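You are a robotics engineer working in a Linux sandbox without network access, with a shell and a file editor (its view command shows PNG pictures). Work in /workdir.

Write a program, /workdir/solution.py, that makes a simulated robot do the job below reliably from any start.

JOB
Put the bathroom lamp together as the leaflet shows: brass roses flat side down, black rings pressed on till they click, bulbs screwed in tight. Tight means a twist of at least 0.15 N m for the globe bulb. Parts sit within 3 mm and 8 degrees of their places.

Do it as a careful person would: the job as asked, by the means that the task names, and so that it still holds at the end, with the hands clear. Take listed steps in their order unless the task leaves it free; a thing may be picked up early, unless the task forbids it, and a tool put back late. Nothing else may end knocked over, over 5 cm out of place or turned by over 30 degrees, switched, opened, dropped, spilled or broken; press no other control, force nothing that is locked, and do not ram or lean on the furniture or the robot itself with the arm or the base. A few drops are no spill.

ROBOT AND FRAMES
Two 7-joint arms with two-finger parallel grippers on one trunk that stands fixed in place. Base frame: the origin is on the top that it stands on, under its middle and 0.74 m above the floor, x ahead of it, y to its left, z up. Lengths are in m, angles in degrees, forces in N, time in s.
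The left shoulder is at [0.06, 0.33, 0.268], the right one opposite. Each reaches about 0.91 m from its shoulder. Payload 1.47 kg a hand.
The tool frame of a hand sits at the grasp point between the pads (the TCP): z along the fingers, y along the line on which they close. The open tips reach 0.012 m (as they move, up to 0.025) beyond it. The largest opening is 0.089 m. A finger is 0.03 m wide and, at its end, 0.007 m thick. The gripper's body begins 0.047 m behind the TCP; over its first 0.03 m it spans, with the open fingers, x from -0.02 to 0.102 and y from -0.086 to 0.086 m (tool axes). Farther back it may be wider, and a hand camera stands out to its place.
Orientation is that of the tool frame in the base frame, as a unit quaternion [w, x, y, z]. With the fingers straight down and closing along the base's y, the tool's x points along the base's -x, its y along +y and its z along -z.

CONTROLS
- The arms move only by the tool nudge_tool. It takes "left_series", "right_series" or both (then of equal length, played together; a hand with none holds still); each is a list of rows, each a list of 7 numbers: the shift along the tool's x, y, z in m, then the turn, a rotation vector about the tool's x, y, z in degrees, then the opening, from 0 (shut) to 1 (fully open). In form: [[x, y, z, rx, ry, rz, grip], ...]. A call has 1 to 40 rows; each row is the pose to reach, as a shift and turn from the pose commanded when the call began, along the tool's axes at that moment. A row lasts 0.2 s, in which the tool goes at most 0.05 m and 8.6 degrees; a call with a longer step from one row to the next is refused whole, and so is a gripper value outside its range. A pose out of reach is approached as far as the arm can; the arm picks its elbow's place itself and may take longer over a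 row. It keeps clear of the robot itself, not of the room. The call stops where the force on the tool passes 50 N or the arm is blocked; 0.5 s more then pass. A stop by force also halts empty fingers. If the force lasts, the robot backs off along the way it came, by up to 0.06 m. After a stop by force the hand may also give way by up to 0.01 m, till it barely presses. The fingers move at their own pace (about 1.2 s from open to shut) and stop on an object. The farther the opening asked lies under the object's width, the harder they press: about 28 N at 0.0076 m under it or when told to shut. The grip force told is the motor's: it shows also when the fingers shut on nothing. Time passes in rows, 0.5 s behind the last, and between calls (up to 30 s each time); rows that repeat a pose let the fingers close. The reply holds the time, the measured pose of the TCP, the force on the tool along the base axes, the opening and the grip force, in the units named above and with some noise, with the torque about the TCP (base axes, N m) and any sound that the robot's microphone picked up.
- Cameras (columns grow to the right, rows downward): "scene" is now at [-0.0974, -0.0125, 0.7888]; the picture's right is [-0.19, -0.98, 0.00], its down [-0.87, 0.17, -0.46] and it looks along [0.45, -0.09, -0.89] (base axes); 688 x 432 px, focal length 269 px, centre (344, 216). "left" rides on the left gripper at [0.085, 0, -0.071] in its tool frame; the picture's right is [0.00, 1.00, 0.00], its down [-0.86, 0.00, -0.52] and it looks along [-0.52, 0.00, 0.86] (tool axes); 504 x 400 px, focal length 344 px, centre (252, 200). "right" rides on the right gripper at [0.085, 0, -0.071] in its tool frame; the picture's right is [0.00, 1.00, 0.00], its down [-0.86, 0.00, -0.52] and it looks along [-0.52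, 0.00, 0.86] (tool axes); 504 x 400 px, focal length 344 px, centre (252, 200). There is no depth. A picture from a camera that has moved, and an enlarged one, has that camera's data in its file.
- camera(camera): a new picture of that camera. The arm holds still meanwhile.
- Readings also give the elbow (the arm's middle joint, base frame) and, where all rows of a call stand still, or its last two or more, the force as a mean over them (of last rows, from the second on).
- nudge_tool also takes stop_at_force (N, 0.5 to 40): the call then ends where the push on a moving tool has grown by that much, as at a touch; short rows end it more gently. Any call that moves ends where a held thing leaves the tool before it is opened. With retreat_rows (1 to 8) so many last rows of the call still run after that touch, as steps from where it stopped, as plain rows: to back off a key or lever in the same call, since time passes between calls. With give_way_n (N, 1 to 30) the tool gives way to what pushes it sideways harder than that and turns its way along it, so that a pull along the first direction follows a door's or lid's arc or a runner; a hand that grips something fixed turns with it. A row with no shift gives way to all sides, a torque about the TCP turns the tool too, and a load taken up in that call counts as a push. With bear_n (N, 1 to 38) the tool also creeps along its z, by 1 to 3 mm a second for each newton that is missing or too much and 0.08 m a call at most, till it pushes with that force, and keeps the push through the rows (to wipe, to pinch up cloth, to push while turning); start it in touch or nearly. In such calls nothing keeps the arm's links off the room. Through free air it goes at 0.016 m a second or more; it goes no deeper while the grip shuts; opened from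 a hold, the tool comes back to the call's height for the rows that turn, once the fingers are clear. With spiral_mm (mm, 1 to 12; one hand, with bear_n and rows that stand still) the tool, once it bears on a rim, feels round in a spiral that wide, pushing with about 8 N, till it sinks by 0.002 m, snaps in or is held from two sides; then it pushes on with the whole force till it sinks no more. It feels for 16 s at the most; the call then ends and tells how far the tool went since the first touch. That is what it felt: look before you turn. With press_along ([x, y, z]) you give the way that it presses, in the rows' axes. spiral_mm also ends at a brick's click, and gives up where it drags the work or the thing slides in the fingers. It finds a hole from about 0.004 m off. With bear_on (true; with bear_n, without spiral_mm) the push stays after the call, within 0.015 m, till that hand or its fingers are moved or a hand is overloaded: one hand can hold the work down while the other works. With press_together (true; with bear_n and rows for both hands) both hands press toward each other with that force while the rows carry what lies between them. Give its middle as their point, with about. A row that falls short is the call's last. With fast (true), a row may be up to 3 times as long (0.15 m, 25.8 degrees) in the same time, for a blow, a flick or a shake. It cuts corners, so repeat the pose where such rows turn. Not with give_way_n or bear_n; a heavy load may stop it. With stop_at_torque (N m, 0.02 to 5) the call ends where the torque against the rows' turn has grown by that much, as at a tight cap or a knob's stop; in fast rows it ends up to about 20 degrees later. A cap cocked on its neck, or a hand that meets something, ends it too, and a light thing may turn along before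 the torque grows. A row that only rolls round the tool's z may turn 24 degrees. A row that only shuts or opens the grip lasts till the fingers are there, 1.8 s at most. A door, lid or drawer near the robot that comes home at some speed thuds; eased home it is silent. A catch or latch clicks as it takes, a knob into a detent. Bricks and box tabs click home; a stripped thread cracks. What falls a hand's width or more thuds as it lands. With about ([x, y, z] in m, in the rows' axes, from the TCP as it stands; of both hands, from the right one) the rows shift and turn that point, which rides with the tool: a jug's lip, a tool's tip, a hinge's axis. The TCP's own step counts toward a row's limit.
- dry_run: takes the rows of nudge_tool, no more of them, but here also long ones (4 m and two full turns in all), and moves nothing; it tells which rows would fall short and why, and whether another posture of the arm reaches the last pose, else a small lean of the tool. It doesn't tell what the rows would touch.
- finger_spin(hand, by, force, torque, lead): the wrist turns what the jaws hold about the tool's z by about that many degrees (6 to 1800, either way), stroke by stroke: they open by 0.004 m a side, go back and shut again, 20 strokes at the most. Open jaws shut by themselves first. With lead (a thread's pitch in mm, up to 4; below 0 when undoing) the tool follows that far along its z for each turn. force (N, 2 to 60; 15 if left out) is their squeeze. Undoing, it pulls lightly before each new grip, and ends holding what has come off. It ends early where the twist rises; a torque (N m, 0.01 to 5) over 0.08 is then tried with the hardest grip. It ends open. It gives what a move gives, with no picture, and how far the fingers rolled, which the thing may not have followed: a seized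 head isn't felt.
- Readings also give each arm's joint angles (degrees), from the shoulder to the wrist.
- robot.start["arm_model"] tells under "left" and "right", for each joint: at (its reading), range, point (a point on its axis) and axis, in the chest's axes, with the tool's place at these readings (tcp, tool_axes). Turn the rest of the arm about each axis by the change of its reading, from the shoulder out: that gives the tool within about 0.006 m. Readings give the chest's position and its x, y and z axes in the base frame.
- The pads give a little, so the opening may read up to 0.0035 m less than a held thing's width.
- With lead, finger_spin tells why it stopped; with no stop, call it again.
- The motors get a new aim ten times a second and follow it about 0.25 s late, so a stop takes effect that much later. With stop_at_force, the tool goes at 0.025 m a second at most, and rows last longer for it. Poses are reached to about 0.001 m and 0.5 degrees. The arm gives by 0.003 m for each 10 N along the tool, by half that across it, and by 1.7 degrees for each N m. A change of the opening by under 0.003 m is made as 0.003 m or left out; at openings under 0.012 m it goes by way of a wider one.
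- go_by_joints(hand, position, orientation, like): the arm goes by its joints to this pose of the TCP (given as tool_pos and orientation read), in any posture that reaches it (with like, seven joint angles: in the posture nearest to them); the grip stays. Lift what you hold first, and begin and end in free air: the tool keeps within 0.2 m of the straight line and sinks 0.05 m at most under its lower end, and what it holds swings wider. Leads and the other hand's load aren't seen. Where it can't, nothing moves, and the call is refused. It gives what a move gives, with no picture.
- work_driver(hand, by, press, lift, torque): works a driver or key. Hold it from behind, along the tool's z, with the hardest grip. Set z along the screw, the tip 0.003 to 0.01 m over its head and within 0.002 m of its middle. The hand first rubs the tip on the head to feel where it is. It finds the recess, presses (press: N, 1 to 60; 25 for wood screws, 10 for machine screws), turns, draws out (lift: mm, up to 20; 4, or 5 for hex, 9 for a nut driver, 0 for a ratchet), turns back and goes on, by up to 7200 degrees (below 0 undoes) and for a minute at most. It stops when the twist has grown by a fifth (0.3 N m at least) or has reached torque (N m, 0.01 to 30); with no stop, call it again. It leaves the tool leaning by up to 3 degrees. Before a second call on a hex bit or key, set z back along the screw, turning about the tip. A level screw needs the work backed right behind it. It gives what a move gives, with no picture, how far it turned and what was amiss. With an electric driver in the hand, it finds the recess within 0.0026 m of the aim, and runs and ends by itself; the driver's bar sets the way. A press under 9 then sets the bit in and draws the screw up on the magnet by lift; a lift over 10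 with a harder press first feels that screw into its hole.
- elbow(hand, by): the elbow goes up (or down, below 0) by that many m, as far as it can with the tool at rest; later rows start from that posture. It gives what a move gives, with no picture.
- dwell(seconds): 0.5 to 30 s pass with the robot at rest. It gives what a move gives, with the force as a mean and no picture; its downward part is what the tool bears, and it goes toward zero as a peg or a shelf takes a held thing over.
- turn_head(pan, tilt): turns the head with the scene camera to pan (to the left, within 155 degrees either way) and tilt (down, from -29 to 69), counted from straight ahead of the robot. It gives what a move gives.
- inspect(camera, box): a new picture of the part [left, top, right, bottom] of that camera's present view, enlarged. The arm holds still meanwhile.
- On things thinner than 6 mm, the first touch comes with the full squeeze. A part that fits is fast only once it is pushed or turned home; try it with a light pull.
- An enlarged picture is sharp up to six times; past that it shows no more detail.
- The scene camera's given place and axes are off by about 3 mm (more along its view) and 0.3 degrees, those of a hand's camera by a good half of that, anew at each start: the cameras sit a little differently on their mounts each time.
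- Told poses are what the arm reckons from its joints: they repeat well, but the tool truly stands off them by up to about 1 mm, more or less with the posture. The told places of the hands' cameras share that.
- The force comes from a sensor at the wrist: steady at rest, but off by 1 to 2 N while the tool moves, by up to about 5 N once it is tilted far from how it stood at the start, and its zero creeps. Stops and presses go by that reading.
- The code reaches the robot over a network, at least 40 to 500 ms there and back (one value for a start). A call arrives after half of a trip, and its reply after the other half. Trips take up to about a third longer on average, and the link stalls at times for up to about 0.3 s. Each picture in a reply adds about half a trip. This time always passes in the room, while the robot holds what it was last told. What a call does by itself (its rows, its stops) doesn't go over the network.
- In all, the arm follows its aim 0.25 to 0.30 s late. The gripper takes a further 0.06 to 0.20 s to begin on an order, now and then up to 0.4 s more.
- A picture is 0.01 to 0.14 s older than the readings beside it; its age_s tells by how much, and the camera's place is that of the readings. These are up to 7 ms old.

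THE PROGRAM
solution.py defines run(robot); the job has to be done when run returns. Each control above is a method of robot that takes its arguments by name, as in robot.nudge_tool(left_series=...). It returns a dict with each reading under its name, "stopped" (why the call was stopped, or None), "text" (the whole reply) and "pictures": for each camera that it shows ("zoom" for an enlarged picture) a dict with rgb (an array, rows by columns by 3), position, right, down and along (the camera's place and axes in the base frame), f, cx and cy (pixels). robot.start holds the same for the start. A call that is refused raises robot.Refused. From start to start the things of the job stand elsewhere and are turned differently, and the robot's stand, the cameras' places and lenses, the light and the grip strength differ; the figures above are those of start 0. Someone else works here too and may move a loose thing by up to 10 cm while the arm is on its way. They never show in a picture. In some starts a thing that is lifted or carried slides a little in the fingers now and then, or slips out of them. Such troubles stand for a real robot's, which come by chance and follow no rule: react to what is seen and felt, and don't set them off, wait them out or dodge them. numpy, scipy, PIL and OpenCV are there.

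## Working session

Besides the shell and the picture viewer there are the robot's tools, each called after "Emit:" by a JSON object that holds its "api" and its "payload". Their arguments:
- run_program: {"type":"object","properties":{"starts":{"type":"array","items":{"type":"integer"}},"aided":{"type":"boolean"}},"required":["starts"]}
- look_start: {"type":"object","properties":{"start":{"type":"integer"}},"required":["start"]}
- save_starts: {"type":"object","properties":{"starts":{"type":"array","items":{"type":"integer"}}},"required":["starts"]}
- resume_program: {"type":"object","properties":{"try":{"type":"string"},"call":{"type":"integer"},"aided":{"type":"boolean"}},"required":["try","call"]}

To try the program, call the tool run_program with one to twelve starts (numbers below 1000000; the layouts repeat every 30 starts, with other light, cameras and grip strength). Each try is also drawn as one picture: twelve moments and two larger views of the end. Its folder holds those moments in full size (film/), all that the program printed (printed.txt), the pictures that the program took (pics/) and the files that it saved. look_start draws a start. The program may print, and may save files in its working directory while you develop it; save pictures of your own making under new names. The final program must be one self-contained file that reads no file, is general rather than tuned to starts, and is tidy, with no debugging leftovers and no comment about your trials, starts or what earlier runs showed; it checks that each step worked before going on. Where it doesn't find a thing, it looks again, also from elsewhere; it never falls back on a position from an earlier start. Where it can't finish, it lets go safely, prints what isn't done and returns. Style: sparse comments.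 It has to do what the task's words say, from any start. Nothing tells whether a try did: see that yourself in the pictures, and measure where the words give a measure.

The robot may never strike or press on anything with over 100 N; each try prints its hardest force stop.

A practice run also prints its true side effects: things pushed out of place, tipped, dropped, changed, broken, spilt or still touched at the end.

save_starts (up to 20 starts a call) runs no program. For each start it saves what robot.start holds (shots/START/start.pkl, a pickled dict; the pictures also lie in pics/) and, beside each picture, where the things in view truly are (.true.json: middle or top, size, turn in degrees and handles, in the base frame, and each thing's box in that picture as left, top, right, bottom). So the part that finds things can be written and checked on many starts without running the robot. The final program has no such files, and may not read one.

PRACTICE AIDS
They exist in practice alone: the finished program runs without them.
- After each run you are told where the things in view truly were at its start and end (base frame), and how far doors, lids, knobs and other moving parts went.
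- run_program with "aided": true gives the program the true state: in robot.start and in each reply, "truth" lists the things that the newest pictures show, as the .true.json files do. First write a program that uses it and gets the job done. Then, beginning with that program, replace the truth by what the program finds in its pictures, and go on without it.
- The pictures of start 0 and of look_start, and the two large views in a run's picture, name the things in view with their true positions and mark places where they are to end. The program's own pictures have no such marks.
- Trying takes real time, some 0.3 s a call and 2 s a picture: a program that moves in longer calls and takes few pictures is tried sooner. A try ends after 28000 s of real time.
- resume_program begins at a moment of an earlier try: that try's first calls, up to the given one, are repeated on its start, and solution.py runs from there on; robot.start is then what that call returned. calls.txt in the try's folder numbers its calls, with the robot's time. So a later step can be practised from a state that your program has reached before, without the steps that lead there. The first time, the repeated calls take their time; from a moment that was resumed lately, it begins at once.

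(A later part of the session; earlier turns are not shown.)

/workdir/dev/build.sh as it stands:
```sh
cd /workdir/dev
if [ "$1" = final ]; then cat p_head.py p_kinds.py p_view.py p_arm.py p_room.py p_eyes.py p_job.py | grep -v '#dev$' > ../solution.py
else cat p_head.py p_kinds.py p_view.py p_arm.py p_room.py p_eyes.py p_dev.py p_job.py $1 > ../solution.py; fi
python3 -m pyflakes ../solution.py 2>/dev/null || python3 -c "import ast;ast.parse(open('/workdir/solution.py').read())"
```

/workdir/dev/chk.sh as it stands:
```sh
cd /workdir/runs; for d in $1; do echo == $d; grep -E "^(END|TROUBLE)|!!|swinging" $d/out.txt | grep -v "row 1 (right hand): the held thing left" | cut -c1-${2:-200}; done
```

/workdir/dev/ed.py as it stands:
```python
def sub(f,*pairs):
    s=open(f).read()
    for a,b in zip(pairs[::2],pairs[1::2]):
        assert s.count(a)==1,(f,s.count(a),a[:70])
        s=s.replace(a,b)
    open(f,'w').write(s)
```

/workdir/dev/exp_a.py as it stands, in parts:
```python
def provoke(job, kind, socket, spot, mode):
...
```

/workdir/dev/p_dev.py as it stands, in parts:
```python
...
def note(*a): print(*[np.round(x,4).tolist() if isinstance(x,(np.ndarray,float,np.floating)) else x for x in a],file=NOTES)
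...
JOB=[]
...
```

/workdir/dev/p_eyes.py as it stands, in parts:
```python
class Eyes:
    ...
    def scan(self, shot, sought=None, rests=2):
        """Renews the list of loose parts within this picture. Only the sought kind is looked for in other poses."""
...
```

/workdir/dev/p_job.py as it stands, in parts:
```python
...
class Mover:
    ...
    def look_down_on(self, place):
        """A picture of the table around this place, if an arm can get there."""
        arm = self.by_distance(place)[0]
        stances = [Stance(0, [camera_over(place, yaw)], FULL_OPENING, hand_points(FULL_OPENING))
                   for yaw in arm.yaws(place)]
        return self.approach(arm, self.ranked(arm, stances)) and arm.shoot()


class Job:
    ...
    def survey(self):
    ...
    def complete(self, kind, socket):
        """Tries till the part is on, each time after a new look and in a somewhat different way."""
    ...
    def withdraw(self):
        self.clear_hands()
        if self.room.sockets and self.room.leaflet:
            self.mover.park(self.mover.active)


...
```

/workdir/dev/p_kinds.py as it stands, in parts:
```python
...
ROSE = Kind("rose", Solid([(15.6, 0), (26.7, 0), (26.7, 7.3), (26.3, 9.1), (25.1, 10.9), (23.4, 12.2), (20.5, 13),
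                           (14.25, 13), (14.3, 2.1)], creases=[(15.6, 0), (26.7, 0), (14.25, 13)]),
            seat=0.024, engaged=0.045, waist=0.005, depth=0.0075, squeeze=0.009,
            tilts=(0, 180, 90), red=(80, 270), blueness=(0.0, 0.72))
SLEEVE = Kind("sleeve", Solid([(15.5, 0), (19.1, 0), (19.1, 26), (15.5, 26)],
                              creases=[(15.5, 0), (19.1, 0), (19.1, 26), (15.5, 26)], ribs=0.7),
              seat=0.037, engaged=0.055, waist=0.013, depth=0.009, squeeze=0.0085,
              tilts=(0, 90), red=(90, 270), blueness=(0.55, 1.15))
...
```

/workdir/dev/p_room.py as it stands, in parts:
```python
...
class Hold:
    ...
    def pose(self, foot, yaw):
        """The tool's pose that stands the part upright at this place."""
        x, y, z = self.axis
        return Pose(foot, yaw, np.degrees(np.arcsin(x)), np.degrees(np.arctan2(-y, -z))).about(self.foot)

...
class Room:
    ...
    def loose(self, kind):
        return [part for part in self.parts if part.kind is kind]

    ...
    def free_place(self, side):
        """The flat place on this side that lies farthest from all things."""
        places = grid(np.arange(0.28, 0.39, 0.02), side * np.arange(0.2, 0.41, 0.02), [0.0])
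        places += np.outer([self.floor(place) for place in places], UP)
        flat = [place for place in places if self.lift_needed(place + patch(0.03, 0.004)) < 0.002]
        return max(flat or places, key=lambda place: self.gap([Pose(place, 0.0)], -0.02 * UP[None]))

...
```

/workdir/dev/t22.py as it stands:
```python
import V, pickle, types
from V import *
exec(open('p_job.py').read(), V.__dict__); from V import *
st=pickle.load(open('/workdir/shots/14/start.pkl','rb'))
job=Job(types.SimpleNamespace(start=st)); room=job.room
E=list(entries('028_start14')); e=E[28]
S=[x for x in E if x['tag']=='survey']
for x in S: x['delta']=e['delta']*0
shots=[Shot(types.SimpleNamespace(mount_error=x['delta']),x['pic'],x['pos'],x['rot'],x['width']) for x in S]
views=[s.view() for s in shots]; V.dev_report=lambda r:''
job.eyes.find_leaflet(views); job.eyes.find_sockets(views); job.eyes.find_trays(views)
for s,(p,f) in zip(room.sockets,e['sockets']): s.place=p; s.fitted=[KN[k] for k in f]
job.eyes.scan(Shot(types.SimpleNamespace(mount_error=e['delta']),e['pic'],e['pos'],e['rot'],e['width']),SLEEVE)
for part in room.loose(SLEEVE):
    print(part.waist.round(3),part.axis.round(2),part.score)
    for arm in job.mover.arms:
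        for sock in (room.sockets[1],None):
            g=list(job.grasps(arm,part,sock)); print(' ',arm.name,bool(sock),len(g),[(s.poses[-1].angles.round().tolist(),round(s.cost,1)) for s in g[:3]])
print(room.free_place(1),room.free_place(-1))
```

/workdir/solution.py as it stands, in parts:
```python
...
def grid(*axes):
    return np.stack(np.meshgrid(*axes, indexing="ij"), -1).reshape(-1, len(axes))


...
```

Emit:
{"api": "run_program", "payload": {"starts": [17], "aided": true}}

```text
start 17: the program ran to its end; ended at 212 s after 124 calls; force stops 0; side effects: none; picture: runs/030_start17/film.png
truly, at the start (base frame, m): lamp bar middle [0.39, -0.04, 0.035], turned -81.0 degrees; lamp rose middle [0.293, 0.285, 0.012], turned -93.0 degrees; fluted sleeve middle [0.297, 0.37, 0.018], turned -93.0 degrees; lamp rose middle [0.381, 0.281, 0.012], turned -93.0 degrees; fluted sleeve middle [0.385, 0.366, 0.018], turned -93.0 degrees; lamp rose middle [0.469, 0.277, 0.012], turned -93.0 degrees; fluted sleeve middle [0.473, 0.362, 0.018], turned -93.0 degrees; locking ring middle [0.309, -0.318, 0.01], turned -89.0 degrees; globe bulb middle [0.311, -0.403, 0.045], turned -89.0 degrees; locking ring middle [0.397, -0.316, 0.01], turned -89.0 degrees; globe bulb middle [0.399, -0.401, 0.045], turned -89.0 degrees; locking ring middle [0.485, -0.314, 0.01], turned -89.0 degrees; globe bulb middle [0.487, -0.399, 0.045], turned -89.0 degrees; bathroom lamp leaflet middle [0.61, -0.02, 0.133], turned -92.0 degrees; blue bulb tray middle [0.398, -0.361, 0.011], turned -89.0 degrees; blue sleeve tray middle [0.383, 0.321, 0.006], turned -93.0 degrees
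truly, at the end (base frame, m): lamp bar middle [0.39, -0.04, 0.035], turned -81.0 degrees; lamp rose middle [0.293, 0.285, 0.012], turned -93.0 degrees; fluted sleeve middle [0.297, 0.37, 0.018], turned -93.0 degrees; lamp rose middle [0.381, 0.281, 0.012], turned -93.0 degrees; fluted sleeve middle [0.385, 0.366, 0.018], turned -93.0 degrees; lamp rose middle [0.391, -0.04, 0.031], turned 177.0 degrees; fluted sleeve middle [0.391, -0.04, 0.05], turned -180.0 degrees; locking ring middle [0.309, -0.318, 0.01], turned -89.0 degrees; globe bulb middle [0.311, -0.403, 0.045], turned -89.0 degrees; locking ring middle [0.397, -0.316, 0.01], turned -89.0 degrees; globe bulb middle [0.399, -0.401, 0.045], turned -89.0 degrees; locking ring middle [0.485, -0.314, 0.01], turned -89.0 degrees; globe bulb middle [0.487, -0.399, 0.045], turned -89.0 degrees; blue bulb tray middle [0.398, -0.361, 0.011], turned -89.0 degrees; blue sleeve tray middle [0.383, 0.321, 0.006], turned -93.0 degrees
```

```bash
cd /workdir/runs/030_start17; sed -n '/^SLEEVE/,$p' out.txt | cut -c1-200
```

```text
SLEEVE PROVOKE (85, 0.055)
 stance left cost 1.0571 angles [90.0, 0.0, 0.0] turn 85 wrist 0.3366 open 0.0542 via 0 z 0.123 t 85.8
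  [d012 aim_at]
  tipped 0.8546 0.6521 [-0.0002, -0.0004, 0.0006]
  examine [0.83, 0.5, 0.53, 0.4] [0.4716, 0.3614, 0.005] [0.0, 0.0, 1.0] ERR [-1.4, -0.6, -0.0] tilt 0/0
  gripped 0.038 24.7 [0.0, 0.2, 0.1]
 stance left cost 0.4637 angles [180.0, 85.0, 0.0] turn 225 wrist 0.2281 open 0.0297 via 1 z 0.37 t 98.2
SLEEVE RECOVER 116.1
 stance left cost 0.2459 angles [107.0, 0.0, 0.0] turn 155 wrist 0.4253 open 0.0888 via 0 z 0.37 t 117.1
  [d013 look_at]
  on socket 0.0 [0.0003, -0.0033, 0.0038] ERR [174.7, -181.7, 40.8] tilt 0/180
 stance left cost 0.2375 angles [47.0, 0.0, 0.0] turn 95 wrist 0.4253 open 0.0888 via 0 z 0.14 t 125.4
  [d014 look_at]
  on socket 0.0 [-0.0004, -0.0038, -0.0024] ERR [174.0, -182.2, 34.6] tilt 0/180
 stance left cost 0.1202 angles [90.0, 20.0, 0.0] turn 125 wrist 0.3344 open 0.0888 via 0 z 0.3542 t 128.9
  [d015 look_down_on]
scan rose 0.74@0.214,0.138 | sleeve  | ring  | bulb 
 stance left cost 0.0258 angles [88.0, 20.0, 0.0] turn 122 wrist 0.3246 open 0.0888 via 0 z 0.3542 t 132.4
  [d016 look_down_on]
scan rose 0.78@0.214,0.138 | sleeve 0.48@0.355,0.080 | ring  | bulb 
 stance left cost 2.0697 angles [155.0, 0.0, 0.0] turn 195 wrist 0.312 open 0.0542 via 0 z 0.142 t 144.4
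  [d017 aim_at]
  examine [0.0, 0.0, 0.0, 0.0] [0.3836, 0.0506, 0.0891] [0.2947, 0.9556, 0.0] ERR [172.4, -75.0, 76.1] tilt 90/180
TROUBLE a sleeve is no longer where it was t 161.0 [0.3549, 0.0801, 0.142]
 stance left cost 0.1491 angles [105.0, 20.0, 0.0] turn 140 wrist 0.3678 open 0.0888 via 0 z 0.3542 t 162.1
  [d018 look_down_on]
scan rose  | sleeve 0.83@0.214,0.138 | ring  | bulb 
 stance left cost 1.0025 angles [84.0, 0.0, 0.0] turn 135 wrist 0.1697 open 0.0542 via 0 z 0.118 t 166.0
  [d019 aim_at]
  tipped 0.7891 0.3668 [-0.0002, -0.0008, 0.0016]
  examine [0.8, 0.0, 0.0, 0.0] [0.2148, 0.1385, 0.0] [0.0, 0.0, 1.0] ERR [-0.2, 0.5, 0.0] tilt 0/180
  gripped 0.038 26.9 [-0.1, 0.1, 0.3]
 stance left cost 0.0077 angles [87.0, -0.0, -0.0] turn 135 wrist 0.422 open 0.0297 via 0 z 0.128 t 193.3
  [d020 carry_to]
  hold 0.5614 [-0.0, 0.0007, -0.0012] free 0.5883 [0.0007, 0.0004, -0.0018] 0.5454 ERR [-0.3, 0.6, -0.0] tilt 0/180
  socket 0.8364 [0.0002, 0.0004, 0.0] ERR [-0.4, 0.0]
  inserted -0.0 [-3.0, 3.4, 1.9]
  [d021 look_at]
  on socket 0.6843 [0.0003, -0.0002, -0.0003] ERR [-1.1, -0.1, -0.3] tilt 0/180
END [] 211.6
```

```bash
cd /workdir/dev; ls ../runs | tail -2; cat > exp_4.py <<'EOF'


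_grasp, _put = Job.grasp, Job.put_down
ENDWISE = [True]
def grasp(self, part, *a):
    s = _grasp(self, part, *a)
    return None if s and part.kind is SLEEVE and part.lying and ENDWISE and s.hold.width > 0.03 else s
def put(self, arm):
    ENDWISE.clear(); _put(self, arm); note('put down at', self.spot, arm.pose.pos, arm.pose.angles)
Job.grasp, Job.put_down = grasp, put
def run(robot):
    job = Job(robot); JOB.append(job); job.survey()
    room = job.room; socket = room.sockets[1]
    job.complete(ROSE, socket)
    for spot in (0.27, 0.15), (0.3, 0.13), (0.22, 0.12):
        note('SLEEVE PROVOKE')
        provoke(job, SLEEVE, socket, spot, (89, 0.052))
        job.eyes.scan(job.mover.look_down_on(np.array([*spot, 0])), SLEEVE)
        if any(p.lying for p in room.loose(SLEEVE)): break
    room.loose = lambda k: [p for p in room.parts if p.kind is k and p.lying]
    job.enough = lambda k: bool(room.loose(k))
    note('SLEEVE RECOVER')
    job.complete(SLEEVE, socket)
    job.withdraw()
    note('END', job.faults, job.mover.active.reply['clock'])
EOF
cat exp_a.py exp_4.py > exp_1.py; sh build.sh exp_1.py
```

```text
029_start17
030_start17
```

Emit:
{"api": "run_program", "payload": {"starts": [17], "aided": true}}

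```text
start 17: the program ran to its end; ended at 262 s after 167 calls; force stops 0; side effects: none; picture: runs/031_start17/film.png
truly, at the start (base frame, m): lamp bar middle [0.39, -0.04, 0.035], turned -81.0 degrees; lamp rose middle [0.293, 0.285, 0.012], turned -93.0 degrees; fluted sleeve middle [0.297, 0.37, 0.018], turned -93.0 degrees; lamp rose middle [0.381, 0.281, 0.012], turned -93.0 degrees; fluted sleeve middle [0.385, 0.366, 0.018], turned -93.0 degrees; lamp rose middle [0.469, 0.277, 0.012], turned -93.0 degrees; fluted sleeve middle [0.473, 0.362, 0.018], turned -93.0 degrees; locking ring middle [0.309, -0.318, 0.01], turned -89.0 degrees; globe bulb middle [0.311, -0.403, 0.045], turned -89.0 degrees; locking ring middle [0.397, -0.316, 0.01], turned -89.0 degrees; globe bulb middle [0.399, -0.401, 0.045], turned -89.0 degrees; locking ring middle [0.485, -0.314, 0.01], turned -89.0 degrees; globe bulb middle [0.487, -0.399, 0.045], turned -89.0 degrees; bathroom lamp leaflet middle [0.61, -0.02, 0.133], turned -92.0 degrees; blue bulb tray middle [0.398, -0.361, 0.011], turned -89.0 degrees; blue sleeve tray middle [0.383, 0.321, 0.006], turned -93.0 degrees
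truly, at the end (base frame, m): lamp bar middle [0.39, -0.04, 0.035], turned -81.0 degrees; lamp rose middle [0.293, 0.285, 0.012], turned -93.0 degrees; fluted sleeve middle [0.289, 0.375, 0.018], turned -90.0 degrees; lamp rose middle [0.381, 0.281, 0.012], turned -93.0 degrees; fluted sleeve middle [0.387, 0.367, 0.018], turned -92.0 degrees; lamp rose middle [0.39, -0.04, 0.031], turned 177.0 degrees; fluted sleeve middle [0.39, -0.04, 0.05], turned -27.0 degrees; locking ring middle [0.309, -0.318, 0.01], turned -89.0 degrees; globe bulb middle [0.311, -0.403, 0.045], turned -89.0 degrees; locking ring middle [0.397, -0.316, 0.01], turned -89.0 degrees; globe bulb middle [0.399, -0.401, 0.045], turned -89.0 degrees; locking ring middle [0.485, -0.314, 0.01], turned -89.0 degrees; globe bulb middle [0.487, -0.399, 0.045], turned -89.0 degrees; blue bulb tray middle [0.398, -0.361, 0.011], turned -89.0 degrees; blue sleeve tray middle [0.383, 0.321, 0.006], turned -93.0 degrees
```

```bash
cd /workdir/runs/031_start17; sed -n '/^SLEEVE/,$p' out.txt | grep -v "^  \[d" | cut -c1-200
```

```text
SLEEVE PROVOKE
 stance left cost 1.0571 angles [90.0, 0.0, 0.0] turn 85 wrist 0.3366 open 0.0542 via 0 z 0.123 t 84.7
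  tipped 0.8653 0.5377 [-0.0001, -0.0003, 0.0005]
  examine [0.84, 0.51, 0.47, 0.47] [0.4718, 0.3612, 0.005] [0.0, 0.0, 1.0] ERR [-1.2, -0.8, 0.0] tilt 0/0
  gripped 0.0296 0.2 [-0.2, 0.1, 0.0]
 stance left cost 0.1286 angles [140.0, 20.0, 0.0] turn 129 wrist 0.3858 open 0.0888 via 0 z 0.3542 t 97.8
scan rose 0.96@0.379,0.280 0.93@0.291,0.284 | sleeve 0.93@0.441,0.273 0.92@0.383,0.365 0.88@0.295,0.370 | ring 0.87@0.397,-0.318 0.86@0.309,-0.320 0.78@0.486,-0.314 | bulb 0.91@0.311,-0.404 0.89@0.399
 stance left cost 1.1172 angles [166.0, 0.0, -0.0] turn 175 wrist 0.3091 open 0.0542 via 0 z 0.123 t 101.6
  tipped 0.7819 0.1817 [0.0009, -0.0002, 0.0017]
  examine [0.77, 0.38, 0.38, 0.36] [0.4411, 0.2728, 0.005] [0.0, 0.0, 1.0] ERR [-0.9, -1.2, -0.0] tilt 0/0
  gripped 0.0384 22.3 [0.1, 0.2, 0.2]
 stance left cost 0.4823 angles [224.0, 89.0, 0.0] turn 265 wrist 0.3657 open 0.0297 via 0 z 0.132 t 123.1
 stance left cost 0.3179 angles [104.0, 20.0, 0.0] turn 137 wrist 0.3239 open 0.0888 via 1 z 0.3542 t 135.3
scan rose 0.91@0.293,0.286 0.88@0.381,0.282 | sleeve 0.94@0.278,0.158/90 0.92@0.297,0.371 0.92@0.383,0.365 | ring 0.87@0.397,-0.318 0.86@0.309,-0.320 0.78@0.486,-0.314 | bulb 0.91@0.311,-0.404 0.89@0.
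SLEEVE RECOVER
 stance left cost 15.1221 angles [110.0, 0.0, 0.0] turn 148 wrist 0.2019 open 0.042 via 0 z 0.1249 t 143.0
  examine [0.96, 0.96, 0.35, 0.3] [0.2655, 0.1541, 0.0191] [0.9395, 0.3426, 0.0] ERR [-0.3, 0.6, -0.9] tilt 90/90
  gripped 0.026 23.2 [-0.2, 0.2, 0.3]
 stance left cost 0.8399 angles [117.0, 0.0, 0.0] turn 115 wrist 0.205 open 0.0175 via 0 z 0.1299 t 166.6
put down at [0.34, 0.34, 0.0241] [0.3398, 0.3405, 0.0393] [117.0454, 0.0, 0.0]
TROUBLE a sleeve had to be moved to where it can be taken properly t 173.4 [0.3398, 0.3405, 0.0393]
 stance left cost 0.0609 angles [137.0, 20.0, 0.0] turn 126 wrist 0.3375 open 0.0888 via 0 z 0.3542 t 175.4
scan rose  | sleeve 0.95@0.340,0.338/90 | ring  | bulb 
 stance left cost 16.2022 angles [117.0, 0.0, 0.0] turn 116 wrist 0.2051 open 0.042 via 0 z 0.1299 t 178.7
  examine [0.94, 0.35, 0.3, 0.34] [0.3292, 0.3314, 0.0241] [0.8912, 0.4536, 0.0] ERR [-1.2, 0.3, -0.9] tilt 90/90
 stance left cost 9.7063 angles [27.0, 45.0, 0.0] turn 25 wrist 0.3997 open 0.0452 via 0 z 0.1247 t 191.0
  examine [0.99, 0.99, 0.38, 0.41] [0.3308, 0.3326, 0.0241] [0.8932, 0.4497, 0.0] ERR [0.5, 1.4, -0.9] tilt 90/90
  gripped 0.0384 27.3 [-0.2, -0.2, 0.2]
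 stance left cost 1.1343 angles [47.0, 45.0, 0.0] turn 44 wrist 0.3731 open 0.0297 via 0 z 0.1247 t 205.9
put down at [0.34, 0.34, 0.0241] [0.3467, 0.3477, 0.0343] [47.0454, 45.0, 0.0]
TROUBLE a sleeve had to be moved to where it can be taken properly t 212.2 [0.3467, 0.3477, 0.0343]
 stance left cost 0.251 angles [49.0, 20.0, 0.0] turn 38 wrist 0.4711 open 0.0888 via 0 z 0.3542 t 214.2
scan rose  | sleeve 0.96@0.337,0.343/90 | ring  | bulb 
 stance left cost 8.431 angles [47.0, 45.0, 0.0] turn 42 wrist 0.3719 open 0.0542 via 0 z 0.1247 t 217.3
  examine [0.97, 0.97, 0.47, 0.37] [0.3293, 0.3324, 0.0241] [0.6883, 0.7254, 0.0] ERR [0.3, 0.8, -0.9] tilt 90/90
  gripped 0.038 27.2 [-0.1, 0.0, 0.3]
 stance left cost 0.7855 angles [67.0, -45.0, 0.0] turn 116 wrist 0.5312 open 0.0297 via 0 z 0.1236 t 239.9
  hold 0.7597 [0.0003, 0.0001, 0.0003] free 0.81 [0.0007, 0.0002, -0.0001] 0.0 ERR [0.2, 1.6, 0.4] tilt 20/160
  socket 0.7367 [0.001, 0.0005, 0.0] ERR [0.3, -0.1]
  inserted 0.003 [0.0, 0.5, -0.1]
 stance left cost 0.1317 angles [57.0, 0.0, 0.0] turn 105 wrist 0.4256 open 0.0888 via 0 z 0.14 t 252.4
  on socket 0.7661 [-0.0013, 0.0002, 0.0024] ERR [-1.0, 0.0, 2.4] tilt 0/180
END [] 262.4
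```

```bash
cd /workdir/dev; python3 - <<'EOF'
from ed import sub
sub('p_room.py','''grid(np.arange(0.28, 0.39, 0.02), side * np.arange(0.2, 0.41, 0.02), [0.0])''','''grid(np.arange(0.24, 0.41, 0.02), side * np.arange(0.1, 0.47, 0.02), [0.0])''')
EOF
python3 t22.py | tail -1; sh build.sh; grep -c "DROP\|provoke" ../solution.py
```

```text
[0.24 0.46 0.  ] [ 0.24 -0.46  0.  ]
0
```

Emit:
{"api": "run_program", "payload": {"starts": [42,43,44,45,46,49,50], "aided": true}}

```text
start 42: the program ran to its end; ended at 709 s after 300 calls; force stops 0; side effects: none; picture: runs/032_start42/film.png
truly, at the start (base frame, m): lamp bar middle [0.349, 0.116, 0.035], turned 144.0 degrees; lamp rose middle [0.285, 0.396, 0.012], turned -99.0 degrees; fluted sleeve middle [0.298, 0.48, 0.018], turned -99.0 degrees; lamp rose middle [0.372, 0.382, 0.012], turned -99.0 degrees; fluted sleeve middle [0.385, 0.467, 0.018], turned -99.0 degrees; lamp rose middle [0.459, 0.369, 0.012], turned -99.0 degrees; fluted sleeve middle [0.472, 0.454, 0.018], turned -99.0 degrees; locking ring middle [0.282, -0.185, 0.01], turned -90.0 degrees; globe bulb middle [0.282, -0.27, 0.045], turned -90.0 degrees; locking ring middle [0.37, -0.185, 0.01], turned -90.0 degrees; globe bulb middle [0.37, -0.27, 0.045], turned -90.0 degrees; locking ring middle [0.458, -0.185, 0.01], turned -90.0 degrees; globe bulb middle [0.458, -0.27, 0.045], turned -90.0 degrees; blue sleeve tray middle [0.378, 0.422, 0.006], turned -99.0 degrees; bathroom lamp leaflet middle [0.617, 0.08, 0.133], turned -90.0 degrees; blue bulb tray middle [0.37, -0.23, 0.011], turned -90.0 degrees
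truly, at the end (base frame, m): lamp bar middle [0.349, 0.117, 0.035], turned 144.0 degrees; lamp rose middle [0.26, 0.182, 0.031], turned -103.0 degrees; fluted sleeve middle [0.26, 0.182, 0.05], turned -107.0 degrees; lamp rose middle [0.349, 0.118, 0.031], turned -114.0 degrees; fluted sleeve middle [0.35, 0.117, 0.05], turned -99.0 degrees; lamp rose middle [0.438, 0.053, 0.031], turned 139.0 degrees; fluted sleeve middle [0.438, 0.053, 0.05], turned -132.0 degrees; locking ring middle [0.349, 0.117, 0.069], turned -77.0 degrees; globe bulb middle [0.349, 0.117, 0.091], turned -58.0 degrees; locking ring middle [0.438, 0.053, 0.069], turned -89.0 degrees; globe bulb middle [0.438, 0.053, 0.091], turned -44.0 degrees; locking ring middle [0.26, 0.182, 0.069], turned -40.0 degrees; globe bulb middle [0.26, 0.182, 0.091], turned -18.0 degrees; blue sleeve tray middle [0.378, 0.422, 0.006], turned -99.0 degrees; blue bulb tray middle [0.37, -0.23, 0.011], turned -90.0 degrees

start 43: the program ran to its end; ended at 1165 s after 650 calls; force stops 0; side effects: none; picture: runs/032_start43/film.png
truly, at the start (base frame, m): lamp bar middle [0.29, -0.01, 0.035], turned -74.0 degrees; lamp rose middle [0.197, 0.271, 0.012], turned -91.0 degrees; fluted sleeve middle [0.199, 0.356, 0.018], turned -91.0 degrees; lamp rose middle [0.285, 0.268, 0.012], turned -91.0 degrees; fluted sleeve middle [0.287, 0.353, 0.018], turned -91.0 degrees; lamp rose middle [0.373, 0.266, 0.012], turned -91.0 degrees; fluted sleeve middle [0.375, 0.351, 0.018], turned -91.0 degrees; locking ring middle [0.185, -0.299, 0.01], turned -94.0 degrees; globe bulb middle [0.178, -0.383, 0.045], turned -94.0 degrees; locking ring middle [0.272, -0.305, 0.01], turned -94.0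 degrees; globe bulb middle [0.266, -0.39, 0.045], turned -94.0 degrees; locking ring middle [0.36, -0.312, 0.01], turned -94.0 degrees; globe bulb middle [0.354, -0.396, 0.045], turned -94.0 degrees; bathroom lamp leaflet middle [0.517, -0.02, 0.133], turned -90.0 degrees; blue sleeve tray middle [0.286, 0.308, 0.006], turned -91.0 degrees; blue bulb tray middle [0.269, -0.35, 0.011], turned -94.0 degrees
truly, at the end (base frame, m): lamp bar middle [0.29, -0.011, 0.035], turned -74.0 degrees; lamp rose middle [0.26, 0.095, 0.031], turned -128.0 degrees; fluted sleeve middle [0.259, 0.095, 0.05], turned -92.0 degrees; lamp rose middle [0.29, -0.011, 0.031], turned -131.0 degrees; fluted sleeve middle [0.29, -0.011, 0.05], turned -94.0 degrees; lamp rose middle [0.322, -0.117, 0.031], turned 170.0 degrees; fluted sleeve middle [0.321, -0.117, 0.05], turned -84.0 degrees; locking ring middle [0.321, -0.116, 0.069], turned -68.0 degrees; globe bulb middle [0.175, -0.382, 0.045], turned -152.0 degrees; locking ring middle [0.29, -0.011, 0.069], turned -98.0 degrees; globe bulb middle [0.29, -0.011, 0.091], turned -43.0 degrees; locking ring middle [0.26, 0.095, 0.069], turned -53.0 degrees; globe bulb middle [0.26, 0.095, 0.091], turned -24.0 degrees; blue bulb tray middle [0.266, -0.349, 0.011], turned -95.0 degrees; blue sleeve tray middle [0.286, 0.308, 0.006], turned -91.0 degrees
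Not done: the bulb on the socket at [ 0.32 -0.12], and what goes on it: a socket can't be sighted

start 44: the program ran to its end; ended at 1029 s after 383 calls; force stops 0; side effects: none; picture: runs/032_start44/film.png
truly, at the start (base frame, m): lamp bar middle [0.325, -0.015, 0.035], turned -79.0 degrees; lamp rose middle [0.25, 0.275, 0.012], turned -92.0 degrees; fluted sleeve middle [0.252, 0.36, 0.018], turned -92.0 degrees; lamp rose middle [0.338, 0.273, 0.012], turned -92.0 degrees; fluted sleeve middle [0.34, 0.358, 0.018], turned -92.0 degrees; lamp rose middle [0.426, 0.27, 0.012], turned -92.0 degrees; fluted sleeve middle [0.428, 0.355, 0.018], turned -92.0 degrees; locking ring middle [0.32, -0.285, 0.01], turned -90.0 degrees; globe bulb middle [0.32, -0.37, 0.045], turned -90.0 degrees; locking ring middle [0.408, -0.285, 0.01], turned -90.0 degrees; globe bulb middle [0.408, -0.37, 0.045], turned -90.0 degrees; bathroom lamp leaflet middle [0.567, -0.02, 0.133], turned -90.0 degrees; blue bulb tray middle [0.32, -0.33, 0.011], turned -90.0 degrees; blue sleeve tray middle [0.339, 0.313, 0.006], turned -92.0 degrees
truly, at the end (base frame, m): lamp bar middle [0.325, -0.015, 0.035], turned -79.0 degrees; lamp rose middle [0.303, 0.093, 0.031], turned -69.0 degrees; fluted sleeve middle [0.252, 0.361, 0.018], turned -91.0 degrees; lamp rose middle [0.325, -0.015, 0.031], turned 170.0 degrees; fluted sleeve middle [0.304, 0.093, 0.05], turned -91.0 degrees; lamp rose middle [0.38, 0.261, 0.012], turned -107.0 degrees; fluted sleeve middle [0.325, -0.015, 0.05], turned -88.0 degrees; globe bulb middle [0.232, -0.37, 0.045], turned -90.0 degrees; locking ring middle [0.325, -0.015, 0.069], turned -31.0 degrees; globe bulb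 middle [0.325, -0.015, 0.091], turned -71.0 degrees; locking ring middle [0.304, 0.093, 0.069], turned -47.0 degrees; globe bulb middle [0.304, 0.093, 0.091], turned -132.0 degrees; blue bulb tray middle [0.32, -0.33, 0.011], turned -90.0 degrees; blue sleeve tray middle [0.339, 0.314, 0.006], turned -91.0 degrees
Not done: the rose on the socket at [ 0.35 -0.12], and what goes on it: a rose had to be moved to where it can be taken properly

start 45: the program ran to its end; ended at 1124 s after 494 calls; force stops 0; side effects: none; picture: runs/032_start45/film.png
truly, at the start (base frame, m): lamp bar middle [0.256, 0.034, 0.035], turned -87.0 degrees; lamp rose middle [0.205, 0.312, 0.012], turned -84.0 degrees; fluted sleeve middle [0.195, 0.396, 0.018], turned -84.0 degrees; lamp rose middle [0.292, 0.321, 0.012], turned -84.0 degrees; fluted sleeve middle [0.283, 0.406, 0.018], turned -84.0 degrees; lamp rose middle [0.38, 0.331, 0.012], turned -84.0 degrees; fluted sleeve middle [0.37, 0.416, 0.018], turned -84.0 degrees; locking ring middle [0.187, -0.257, 0.01], turned -89.0 degrees; globe bulb middle [0.187, -0.342, 0.045], turned -89.0 degrees; locking ring middle [0.275, -0.256, 0.01], turned -89.0 degrees; globe bulb middle [0.275, -0.341, 0.045], turned -89.0 degrees; locking ring middle [0.363, -0.255, 0.01], turned -89.0 degrees; globe bulb middle [0.363, -0.34, 0.045], turned -89.0 degrees; bathroom lamp leaflet middle [0.517, 0.03, 0.133], turned -90.0 degrees; blue bulb tray middle [0.275, -0.301, 0.011], turned -89.0 degrees; blue sleeve tray middle [0.288, 0.361, 0.006], turned -84.0 degrees
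truly, at the end (base frame, m): lamp bar middle [0.255, 0.035, 0.035], turned -88.0 degrees; lamp rose middle [0.251, 0.144, 0.031], turned -72.0 degrees; fluted sleeve middle [0.251, 0.144, 0.05], turned -84.0 degrees; lamp rose middle [0.255, 0.034, 0.031], turned -138.0 degrees; fluted sleeve middle [0.256, 0.034, 0.05], turned -79.0 degrees; lamp rose middle [0.26, -0.075, 0.031], turned 123.0 degrees; fluted sleeve middle [0.26, -0.076, 0.05], turned -153.0 degrees; locking ring middle [0.26, -0.075, 0.069], turned -119.0 degrees; globe bulb middle [0.26, -0.075, 0.091], turned -170.0 degrees; locking ring middle [0.255, 0.035, 0.069], turned -88.0 degrees; globe bulb middle [0.255, 0.035, 0.091], turned -35.0 degrees; locking ring middle [0.251, 0.145, 0.069], turned -46.0 degrees; globe bulb middle [0.251, 0.145, 0.091], turned -18.0 degrees; blue sleeve tray middle [0.288, 0.361, 0.006], turned -84.0 degrees; blue bulb tray middle [0.274, -0.3, 0.011], turned -90.0 degrees

start 46: the program ran to its end; ended at 1109 s after 380 calls; force stops 0; side effects: none; picture: runs/032_start46/film.png
truly, at the start (base frame, m): lamp bar middle [0.422, -0.043, 0.035], turned -83.0 degrees; lamp rose middle [0.297, 0.21, 0.012], turned -86.0 degrees; fluted sleeve middle [0.292, 0.295, 0.018], turned -86.0 degrees; lamp rose middle [0.385, 0.216, 0.012], turned -86.0 degrees; fluted sleeve middle [0.38, 0.301, 0.018], turned -86.0 degrees; lamp rose middle [0.473, 0.221, 0.012], turned -86.0 degrees; fluted sleeve middle [0.468, 0.306, 0.018], turned -86.0 degrees; locking ring middle [0.287, -0.38, 0.01], turned -81.0 degrees; globe bulb middle [0.301, -0.464, 0.045], turned -81.0 degrees; locking ring middle [0.373, -0.366, 0.01], turned -81.0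 degrees; globe bulb middle [0.387, -0.45, 0.045], turned -81.0 degrees; locking ring middle [0.46, -0.352, 0.01], turned -81.0 degrees; globe bulb middle [0.474, -0.435, 0.045], turned -81.0 degrees; blue bulb tray middle [0.381, -0.41, 0.011], turned -81.0 degrees; blue sleeve tray middle [0.383, 0.256, 0.006], turned -86.0 degrees; bathroom lamp leaflet middle [0.617, -0.07, 0.133], turned -90.0 degrees
truly, at the end (base frame, m): lamp bar middle [0.421, -0.043, 0.035], turned -83.0 degrees; lamp rose middle [0.408, 0.066, 0.031], turned 160.0 degrees; fluted sleeve middle [0.292, 0.295, 0.018], turned -86.0 degrees; lamp rose middle [0.194, 0.419, 0.007], turned -80.0 degrees; fluted sleeve middle [0.409, 0.066, 0.05], turned -57.0 degrees; lamp rose middle [0.434, -0.153, 0.031], turned -164.0 degrees; fluted sleeve middle [0.435, -0.152, 0.05], turned -135.0 degrees; locking ring middle [0.287, -0.38, 0.01], turned -81.0 degrees; globe bulb middle [0.434, -0.152, 0.091], turned -35.0 degrees; locking ring middle [0.434, -0.152, 0.069], turned -98.0 degrees; globe bulb middle [0.408, 0.066, 0.091], turned -61.0 degrees; locking ring middle [0.408, 0.066, 0.069], turned -119.0 degrees; globe bulb middle [0.474, -0.435, 0.045], turned -81.0 degrees; blue bulb tray middle [0.381, -0.41, 0.011], turned -81.0 degrees; blue sleeve tray middle [0.383, 0.256, 0.006], turned -86.0 degrees
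Not done: the rose on the socket at [ 0.42 -0.04], and what goes on it: a rose had to be moved to where it can be taken properly

start 49: the program ran to its end; ended at 699 s after 299 calls; force stops 0; side effects: none; picture: runs/032_start49/film.png
truly, at the start (base frame, m): lamp bar middle [0.296, 0.028, 0.035], turned -43.0 degrees; lamp rose middle [0.272, 0.269, 0.012], turned -82.0 degrees; fluted sleeve middle [0.261, 0.353, 0.018], turned -82.0 degrees; lamp rose middle [0.359, 0.28, 0.012], turned -82.0 degrees; fluted sleeve middle [0.348, 0.365, 0.018], turned -82.0 degrees; lamp rose middle [0.447, 0.292, 0.012], turned -82.0 degrees; fluted sleeve middle [0.435, 0.376, 0.018], turned -82.0 degrees; locking ring middle [0.252, -0.301, 0.01], turned -91.0 degrees; globe bulb middle [0.251, -0.386, 0.045], turned -91.0 degrees; locking ring middle [0.34, -0.302, 0.01], turned -91.0 degrees; globe bulb middle [0.339, -0.387, 0.045], turned -91.0 degrees; locking ring middle [0.428, -0.303, 0.01], turned -91.0 degrees; globe bulb middle [0.427, -0.388, 0.045], turned -91.0 degrees; bathroom lamp leaflet middle [0.567, -0.02, 0.133], turned -90.0 degrees; blue sleeve tray middle [0.354, 0.32, 0.006], turned -82.0 degrees; blue bulb tray middle [0.34, -0.347, 0.011], turned -91.0 degrees
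truly, at the end (base frame, m): lamp bar middle [0.296, 0.028, 0.035], turned -43.0 degrees; lamp rose middle [0.216, 0.103, 0.031], turned -124.0 degrees; fluted sleeve middle [0.215, 0.102, 0.05], turned -124.0 degrees; lamp rose middle [0.296, 0.028, 0.031], turned -135.0 degrees; fluted sleeve middle [0.296, 0.028, 0.05], turned -95.0 degrees; lamp rose middle [0.377, -0.047, 0.031], turned -155.0 degrees; fluted sleeve middle [0.376, -0.047, 0.05], turned -91.0 degrees; locking ring middle [0.377, -0.047, 0.069], turned -86.0 degrees; globe bulb middle [0.377, -0.047, 0.091], turned -80.0 degrees; locking ring middle [0.296, 0.028, 0.069], turned -89.0 degrees; globe bulb middle [0.296, 0.028, 0.091], turned -22.0 degrees; locking ring middle [0.215, 0.103, 0.069], turned -54.0 degrees; globe bulb middle [0.215, 0.103, 0.091], turned -20.0 degrees; blue bulb tray middle [0.34, -0.347, 0.011], turned -91.0 degrees; blue sleeve tray middle [0.354, 0.32, 0.006], turned -82.0 degrees

start 50: the program ran to its end; ended at 717 s after 326 calls; force stops 0; side effects: none; picture: runs/032_start50/film.png
truly, at the start (base frame, m): lamp bar middle [0.367, 0.011, 0.035], turned -92.0 degrees; lamp rose middle [0.234, 0.317, 0.012], turned -79.0 degrees; fluted sleeve middle [0.218, 0.4, 0.018], turned -79.0 degrees; lamp rose middle [0.32, 0.334, 0.012], turned -79.0 degrees; fluted sleeve middle [0.304, 0.417, 0.018], turned -79.0 degrees; lamp rose middle [0.407, 0.351, 0.012], turned -79.0 degrees; fluted sleeve middle [0.39, 0.434, 0.018], turned -79.0 degrees; locking ring middle [0.232, -0.245, 0.01], turned -93.0 degrees; globe bulb middle [0.228, -0.33, 0.045], turned -93.0 degrees; locking ring middle [0.32, -0.25, 0.01], turned -93.0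 degrees; globe bulb middle [0.315, -0.335, 0.045], turned -93.0 degrees; locking ring middle [0.408, -0.255, 0.01], turned -93.0 degrees; globe bulb middle [0.403, -0.34, 0.045], turned -93.0 degrees; bathroom lamp leaflet middle [0.567, 0.03, 0.133], turned -90.0 degrees; blue bulb tray middle [0.318, -0.295, 0.011], turned -93.0 degrees; blue sleeve tray middle [0.313, 0.373, 0.006], turned -79.0 degrees
truly, at the end (base frame, m): lamp bar middle [0.367, 0.011, 0.035], turned -92.0 degrees; lamp rose middle [0.371, 0.121, 0.031], turned 142.0 degrees; fluted sleeve middle [0.371, 0.121, 0.05], turned -136.0 degrees; lamp rose middle [0.366, 0.011, 0.031], turned -126.0 degrees; fluted sleeve middle [0.367, 0.011, 0.05], turned -62.0 degrees; lamp rose middle [0.363, -0.098, 0.031], turned -148.0 degrees; fluted sleeve middle [0.362, -0.099, 0.05], turned -51.0 degrees; locking ring middle [0.362, -0.099, 0.069], turned -99.0 degrees; globe bulb middle [0.362, -0.099, 0.091], turned -15.0 degrees; locking ring middle [0.367, 0.011, 0.069], turned -83.0 degrees; globe bulb middle [0.367, 0.011, 0.091], turned -45.0 degrees; locking ring middle [0.371, 0.121, 0.069], turned -61.0 degrees; globe bulb middle [0.371, 0.121, 0.091], turned -34.0 degrees; blue sleeve tray middle [0.313, 0.373, 0.006], turned -79.0 degrees; blue bulb tray middle [0.318, -0.295, 0.011], turned -93.0 degrees
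```

```bash
cd /workdir/dev; sh chk.sh '032_*' 150
```

```text
== 032_start42
END [] 709.4
== 032_start43
TROUBLE a socket can't be sighted t 581.3 [0.3456, 0.0, 0.3542]
TROUBLE a socket can't be sighted t 652.2 [0.3456, 0.0, 0.3542]
TROUBLE a socket can't be sighted t 737.7 [0.3456, 0.0, 0.3542]
TROUBLE a socket can't be sighted t 811.0 [0.3456, 0.0, 0.3542]
TROUBLE a socket can't be sighted t 895.8 [0.3456, 0.0, 0.3542]
TROUBLE a socket can't be sighted t 973.9 [0.3456, 0.0, 0.3542]
  !! [-31.0, -68.8, 16.5, 166.1, 3.5, 92.8, -48.1] ['stops so far: 1', "stopped in row 4 (right hand): the arm was blocked (arm near the robot's body)
TROUBLE the right arm was stopped on its way t 990.4 [0.1725, -0.3863, 0.1968]
TROUBLE a socket can't be sighted t 1065.8 [0.3456, 0.0, 0.3542]
TROUBLE a socket can't be sighted t 1148.8 [0.3456, 0.0, 0.3542]
END ["the bulb on the socket at [ 0.32 -0.12], and what goes on it: a socket can't be sighted"] 1165.3
== 032_start44
TROUBLE a rose had to be moved to where it can be taken properly t 120.9 [0.2994, 0.4602, 0.0228]
TROUBLE a rose had to be moved to where it can be taken properly t 176.6 [0.3809, 0.1799, 0.023]
TROUBLE a rose had to be moved to where it can be taken properly t 231.5 [0.3802, 0.1799, 0.0235]
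TROUBLE a rose had to be moved to where it can be taken properly t 286.9 [0.3796, 0.1804, 0.023]
TROUBLE a rose had to be moved to where it can be taken properly t 343.0 [0.3803, 0.1797, 0.0229]
TROUBLE a rose had to be moved to where it can be taken properly t 398.9 [0.3793, 0.1797, 0.0234]
TROUBLE a rose had to be moved to where it can be taken properly t 455.1 [0.3803, 0.2603, 0.0277]
TROUBLE a rose had to be moved to where it can be taken properly t 510.3 [0.3805, 0.1797, 0.0228]
TROUBLE a rose had to be moved to where it can be taken properly t 570.0 [0.3798, 0.2607, 0.0282]
END ['the rose on the socket at [ 0.35 -0.12], and what goes on it: a rose had to be moved to where it can be taken properly'] 1028.9
== 032_start45
TROUBLE a socket can't be sighted t 673.7 [0.3456, 0.0, 0.3542]
  !! [4.6, -80.6, -4.9, 160.7, -6.7, 102.0, -38.8] ['stops so far: 1', "stopped in row 7 (right hand): the arm was blocked (arm near the robot's body)
TROUBLE the right arm was stopped on its way t 693.1 [0.1717, -0.3516, 0.2529]
TROUBLE a socket can't be sighted t 763.5 [0.3456, 0.0, 0.3542]
TROUBLE a socket can't be sighted t 852.4 [0.3456, 0.0, 0.3542]
TROUBLE a socket can't be sighted t 940.2 [0.3456, 0.0, 0.3542]
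END [] 1124.1
== 032_start46
TROUBLE a rose had to be moved to where it can be taken properly t 174.7 [0.2395, 0.4596, 0.0226]
TROUBLE a rose had to be moved to where it can be taken properly t 236.9 [0.2412, 0.1202, 0.0233]
TROUBLE a rose had to be moved to where it can be taken properly t 298.5 [0.24, 0.1199, 0.0231]
TROUBLE a rose had to be moved to where it can be taken properly t 360.0 [0.2399, 0.1202, 0.0228]
TROUBLE a rose had to be moved to where it can be taken properly t 421.7 [0.2408, 0.1194, 0.0229]
TROUBLE a rose lies where the fingers can't get at it t 438.3 [0.2402, 0.1187, 0.113]
TROUBLE a rose lies where the fingers can't get at it t 468.5 [0.2404, 0.1191, 0.113]
TROUBLE a rose had to be moved to where it can be taken properly t 546.3 [0.2405, 0.12, 0.0231]
TROUBLE a rose had to be moved to where it can be taken properly t 606.8 [0.24, 0.1198, 0.0232]
TROUBLE the fingers met something beside a rose t 630.6 [0.2404, 0.4596, 0.0314]
END ['the rose on the socket at [ 0.42 -0.04], and what goes on it: a rose had to be moved to where it can be taken properly'] 1108.9
== 032_start49
END [] 699.2
== 032_start50
END [] 717.0
```

```bash
cd /workdir/runs; sed -n '/^ROSE/,/^SLEEVE/p' 032_start44/out.txt | cut -c1-175 | head -48
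```

```text
ROSE [0.3489, -0.1226, 0.024] t 58.6
 stance left cost 2.7228 angles [133.0, 0.0, 0.0] turn 145 wrist 0.2058 open 0.0694 via 0 z 0.118 t 69.0
  [d009 aim_at]
  tipped 0.8707 1.1056 [0.0002, 0.0, -0.0]
  examine [0.86, 0.75] [0.3373, 0.272, 0.005] [0.0, 0.0, 1.0] ERR [-0.7, -1.0, -0.5] tilt 0/0
  gripped 0.054 22.0 [0.0, 0.0, 0.3]
 stance left cost 0.0625 angles [133.0, 0.0, 0.0] turn 105 wrist 0.197 open 0.0444 via 0 z 0.113 t 113.2
TROUBLE a rose had to be moved to where it can be taken properly t 120.9 [0.2994, 0.4602, 0.0228]
 stance left cost 0.0867 angles [164.0, 20.0, 0.0] turn 125 wrist 0.3354 open 0.0888 via 0 z 0.3542 t 123.0
  [d010 look_down_on]
scan rose 0.93@0.250,0.275 0.90@0.300,0.461 0.84@0.424,0.272 | sleeve 0.93@0.252,0.360 0.93@0.340,0.357 0.81@0.428,0.354 0.46@0.338,-0.098 | ring 0.85@0.235,-0.284 0.79@0.322,
 stance left cost 2.519 angles [106.0, 0.0, 0.0] turn 115 wrist 0.2927 open 0.0694 via 0 z 0.118 t 126.4
  [d011 aim_at]
  tipped 0.8448 0.7938 [0.0001, -0.0002, 0.0002]
  examine [0.85, 0.75] [0.4253, 0.2692, 0.005] [0.0, 0.0, 1.0] ERR [-0.7, -0.8, -0.5] tilt 0/0
  gripped 0.054 22.1 [0.2, -0.5, 0.2]
 stance left cost 0.0224 angles [110.0, 0.0, 0.0] turn 135 wrist 0.2774 open 0.0444 via 0 z 0.113 t 169.0
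TROUBLE a rose had to be moved to where it can be taken properly t 176.6 [0.3809, 0.1799, 0.023]
 stance left cost 0.1138 angles [100.0, 20.0, 0.0] turn 117 wrist 0.3831 open 0.0888 via 0 z 0.3542 t 178.7
  [d012 look_down_on]
scan rose 0.91@0.250,0.275 0.87@0.381,0.181 0.79@0.300,0.459 | sleeve 0.86@0.428,0.354 0.85@0.340,0.357 0.82@0.252,0.359 0.46@0.338,-0.098 | ring 0.85@0.235,-0.284 0.79@0.322,
 stance left cost 2.43 angles [90.0, 0.0, 0.0] turn 115 wrist 0.2778 open 0.0694 via 0 z 0.113 t 181.9
  [d013 aim_at]
  tipped 0.8718 0.4801 [0.0, -0.0, 0.0003]
  examine [0.86, 0.79] [0.3802, 0.1801, 0.0] [0.0, 0.0, 1.0] ERR [-0.8, -0.9, -0.5] tilt 0/0
  gripped 0.0525 21.8 [0.7, -0.3, 0.2]
 stance left cost 0.185 angles [80.0, 0.0, 0.0] turn 105 wrist 0.2774 open 0.0444 via 0 z 0.113 t 224.5
TROUBLE a rose had to be moved to where it can be taken properly t 231.5 [0.3802, 0.1799, 0.0235]
 stance left cost 0.2041 angles [110.0, 20.0, 0.0] turn 128 wrist 0.3662 open 0.0888 via 0 z 0.3542 t 233.6
  [d014 look_down_on]
scan rose 0.91@0.250,0.275 0.87@0.380,0.181 0.81@0.300,0.459 | sleeve 0.85@0.428,0.354 0.84@0.340,0.357 0.82@0.252,0.359 0.46@0.338,-0.098 | ring 0.85@0.235,-0.284 0.79@0.322,
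 stance left cost 2.7788 angles [110.0, 0.0, -0.0] turn 135 wrist 0.2774 open 0.0694 via 0 z 0.113 t 237.0
  [d015 aim_at]
  tipped 0.8473 0.6042 [0.0, 0.0001, 0.0]
  examine [0.85, 0.74] [0.3799, 0.1804, 0.0] [0.0, 0.0, 1.0] ERR [-0.1, -0.6, -0.5] tilt 0/0
  gripped 0.0525 21.9 [0.2, 0.1, 0.2]
 stance left cost 0.1722 angles [90.0, 0.0, -0.0] turn 115 wrist 0.2774 open 0.0444 via 0 z 0.113 t 279.6
TROUBLE a rose had to be moved to where it can be taken properly t 286.9 [0.3796, 0.1804, 0.023]
 stance left cost 0.3345 angles [40.0, 20.0, 0.0] turn 57 wrist 0.4896 open 0.0888 via 0 z 0.3542 t 289.0
  [d016 look_down_on]
scan rose 0.92@0.249,0.274 0.87@0.379,0.180 0.83@0.299,0.458 | sleeve 0.86@0.428,0.354 0.85@0.340,0.356 0.84@0.252,0.359 0.46@0.338,-0.098 | ring 0.85@0.235,-0.284 0.79@0.322,
 stance left cost 2.56 angles [110.0, 0.0, 0.0] turn 135 wrist 0.2768 open 0.0694 via 0 z 0.113 t 293.2
  [d017 aim_at]
  tipped 0.8454 0.4604 [-0.0, 0.0, -0.0]
  examine [0.85, 0.74] [0.3796, 0.1799, 0.0] [0.0, 0.0, 1.0] ERR [-0.4, -1.1, -0.5] tilt 0/0
  gripped 0.054 22.7 [0.3, -0.3, 0.4]
 stance left cost 0.4136 angles [110.0, 0.0, 0.0] turn 135 wrist 0.2774 open 0.0444 via 0 z 0.113 t 336.0
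TROUBLE a rose had to be moved to where it can be taken properly t 343.0 [0.3803, 0.1797, 0.0229]
```

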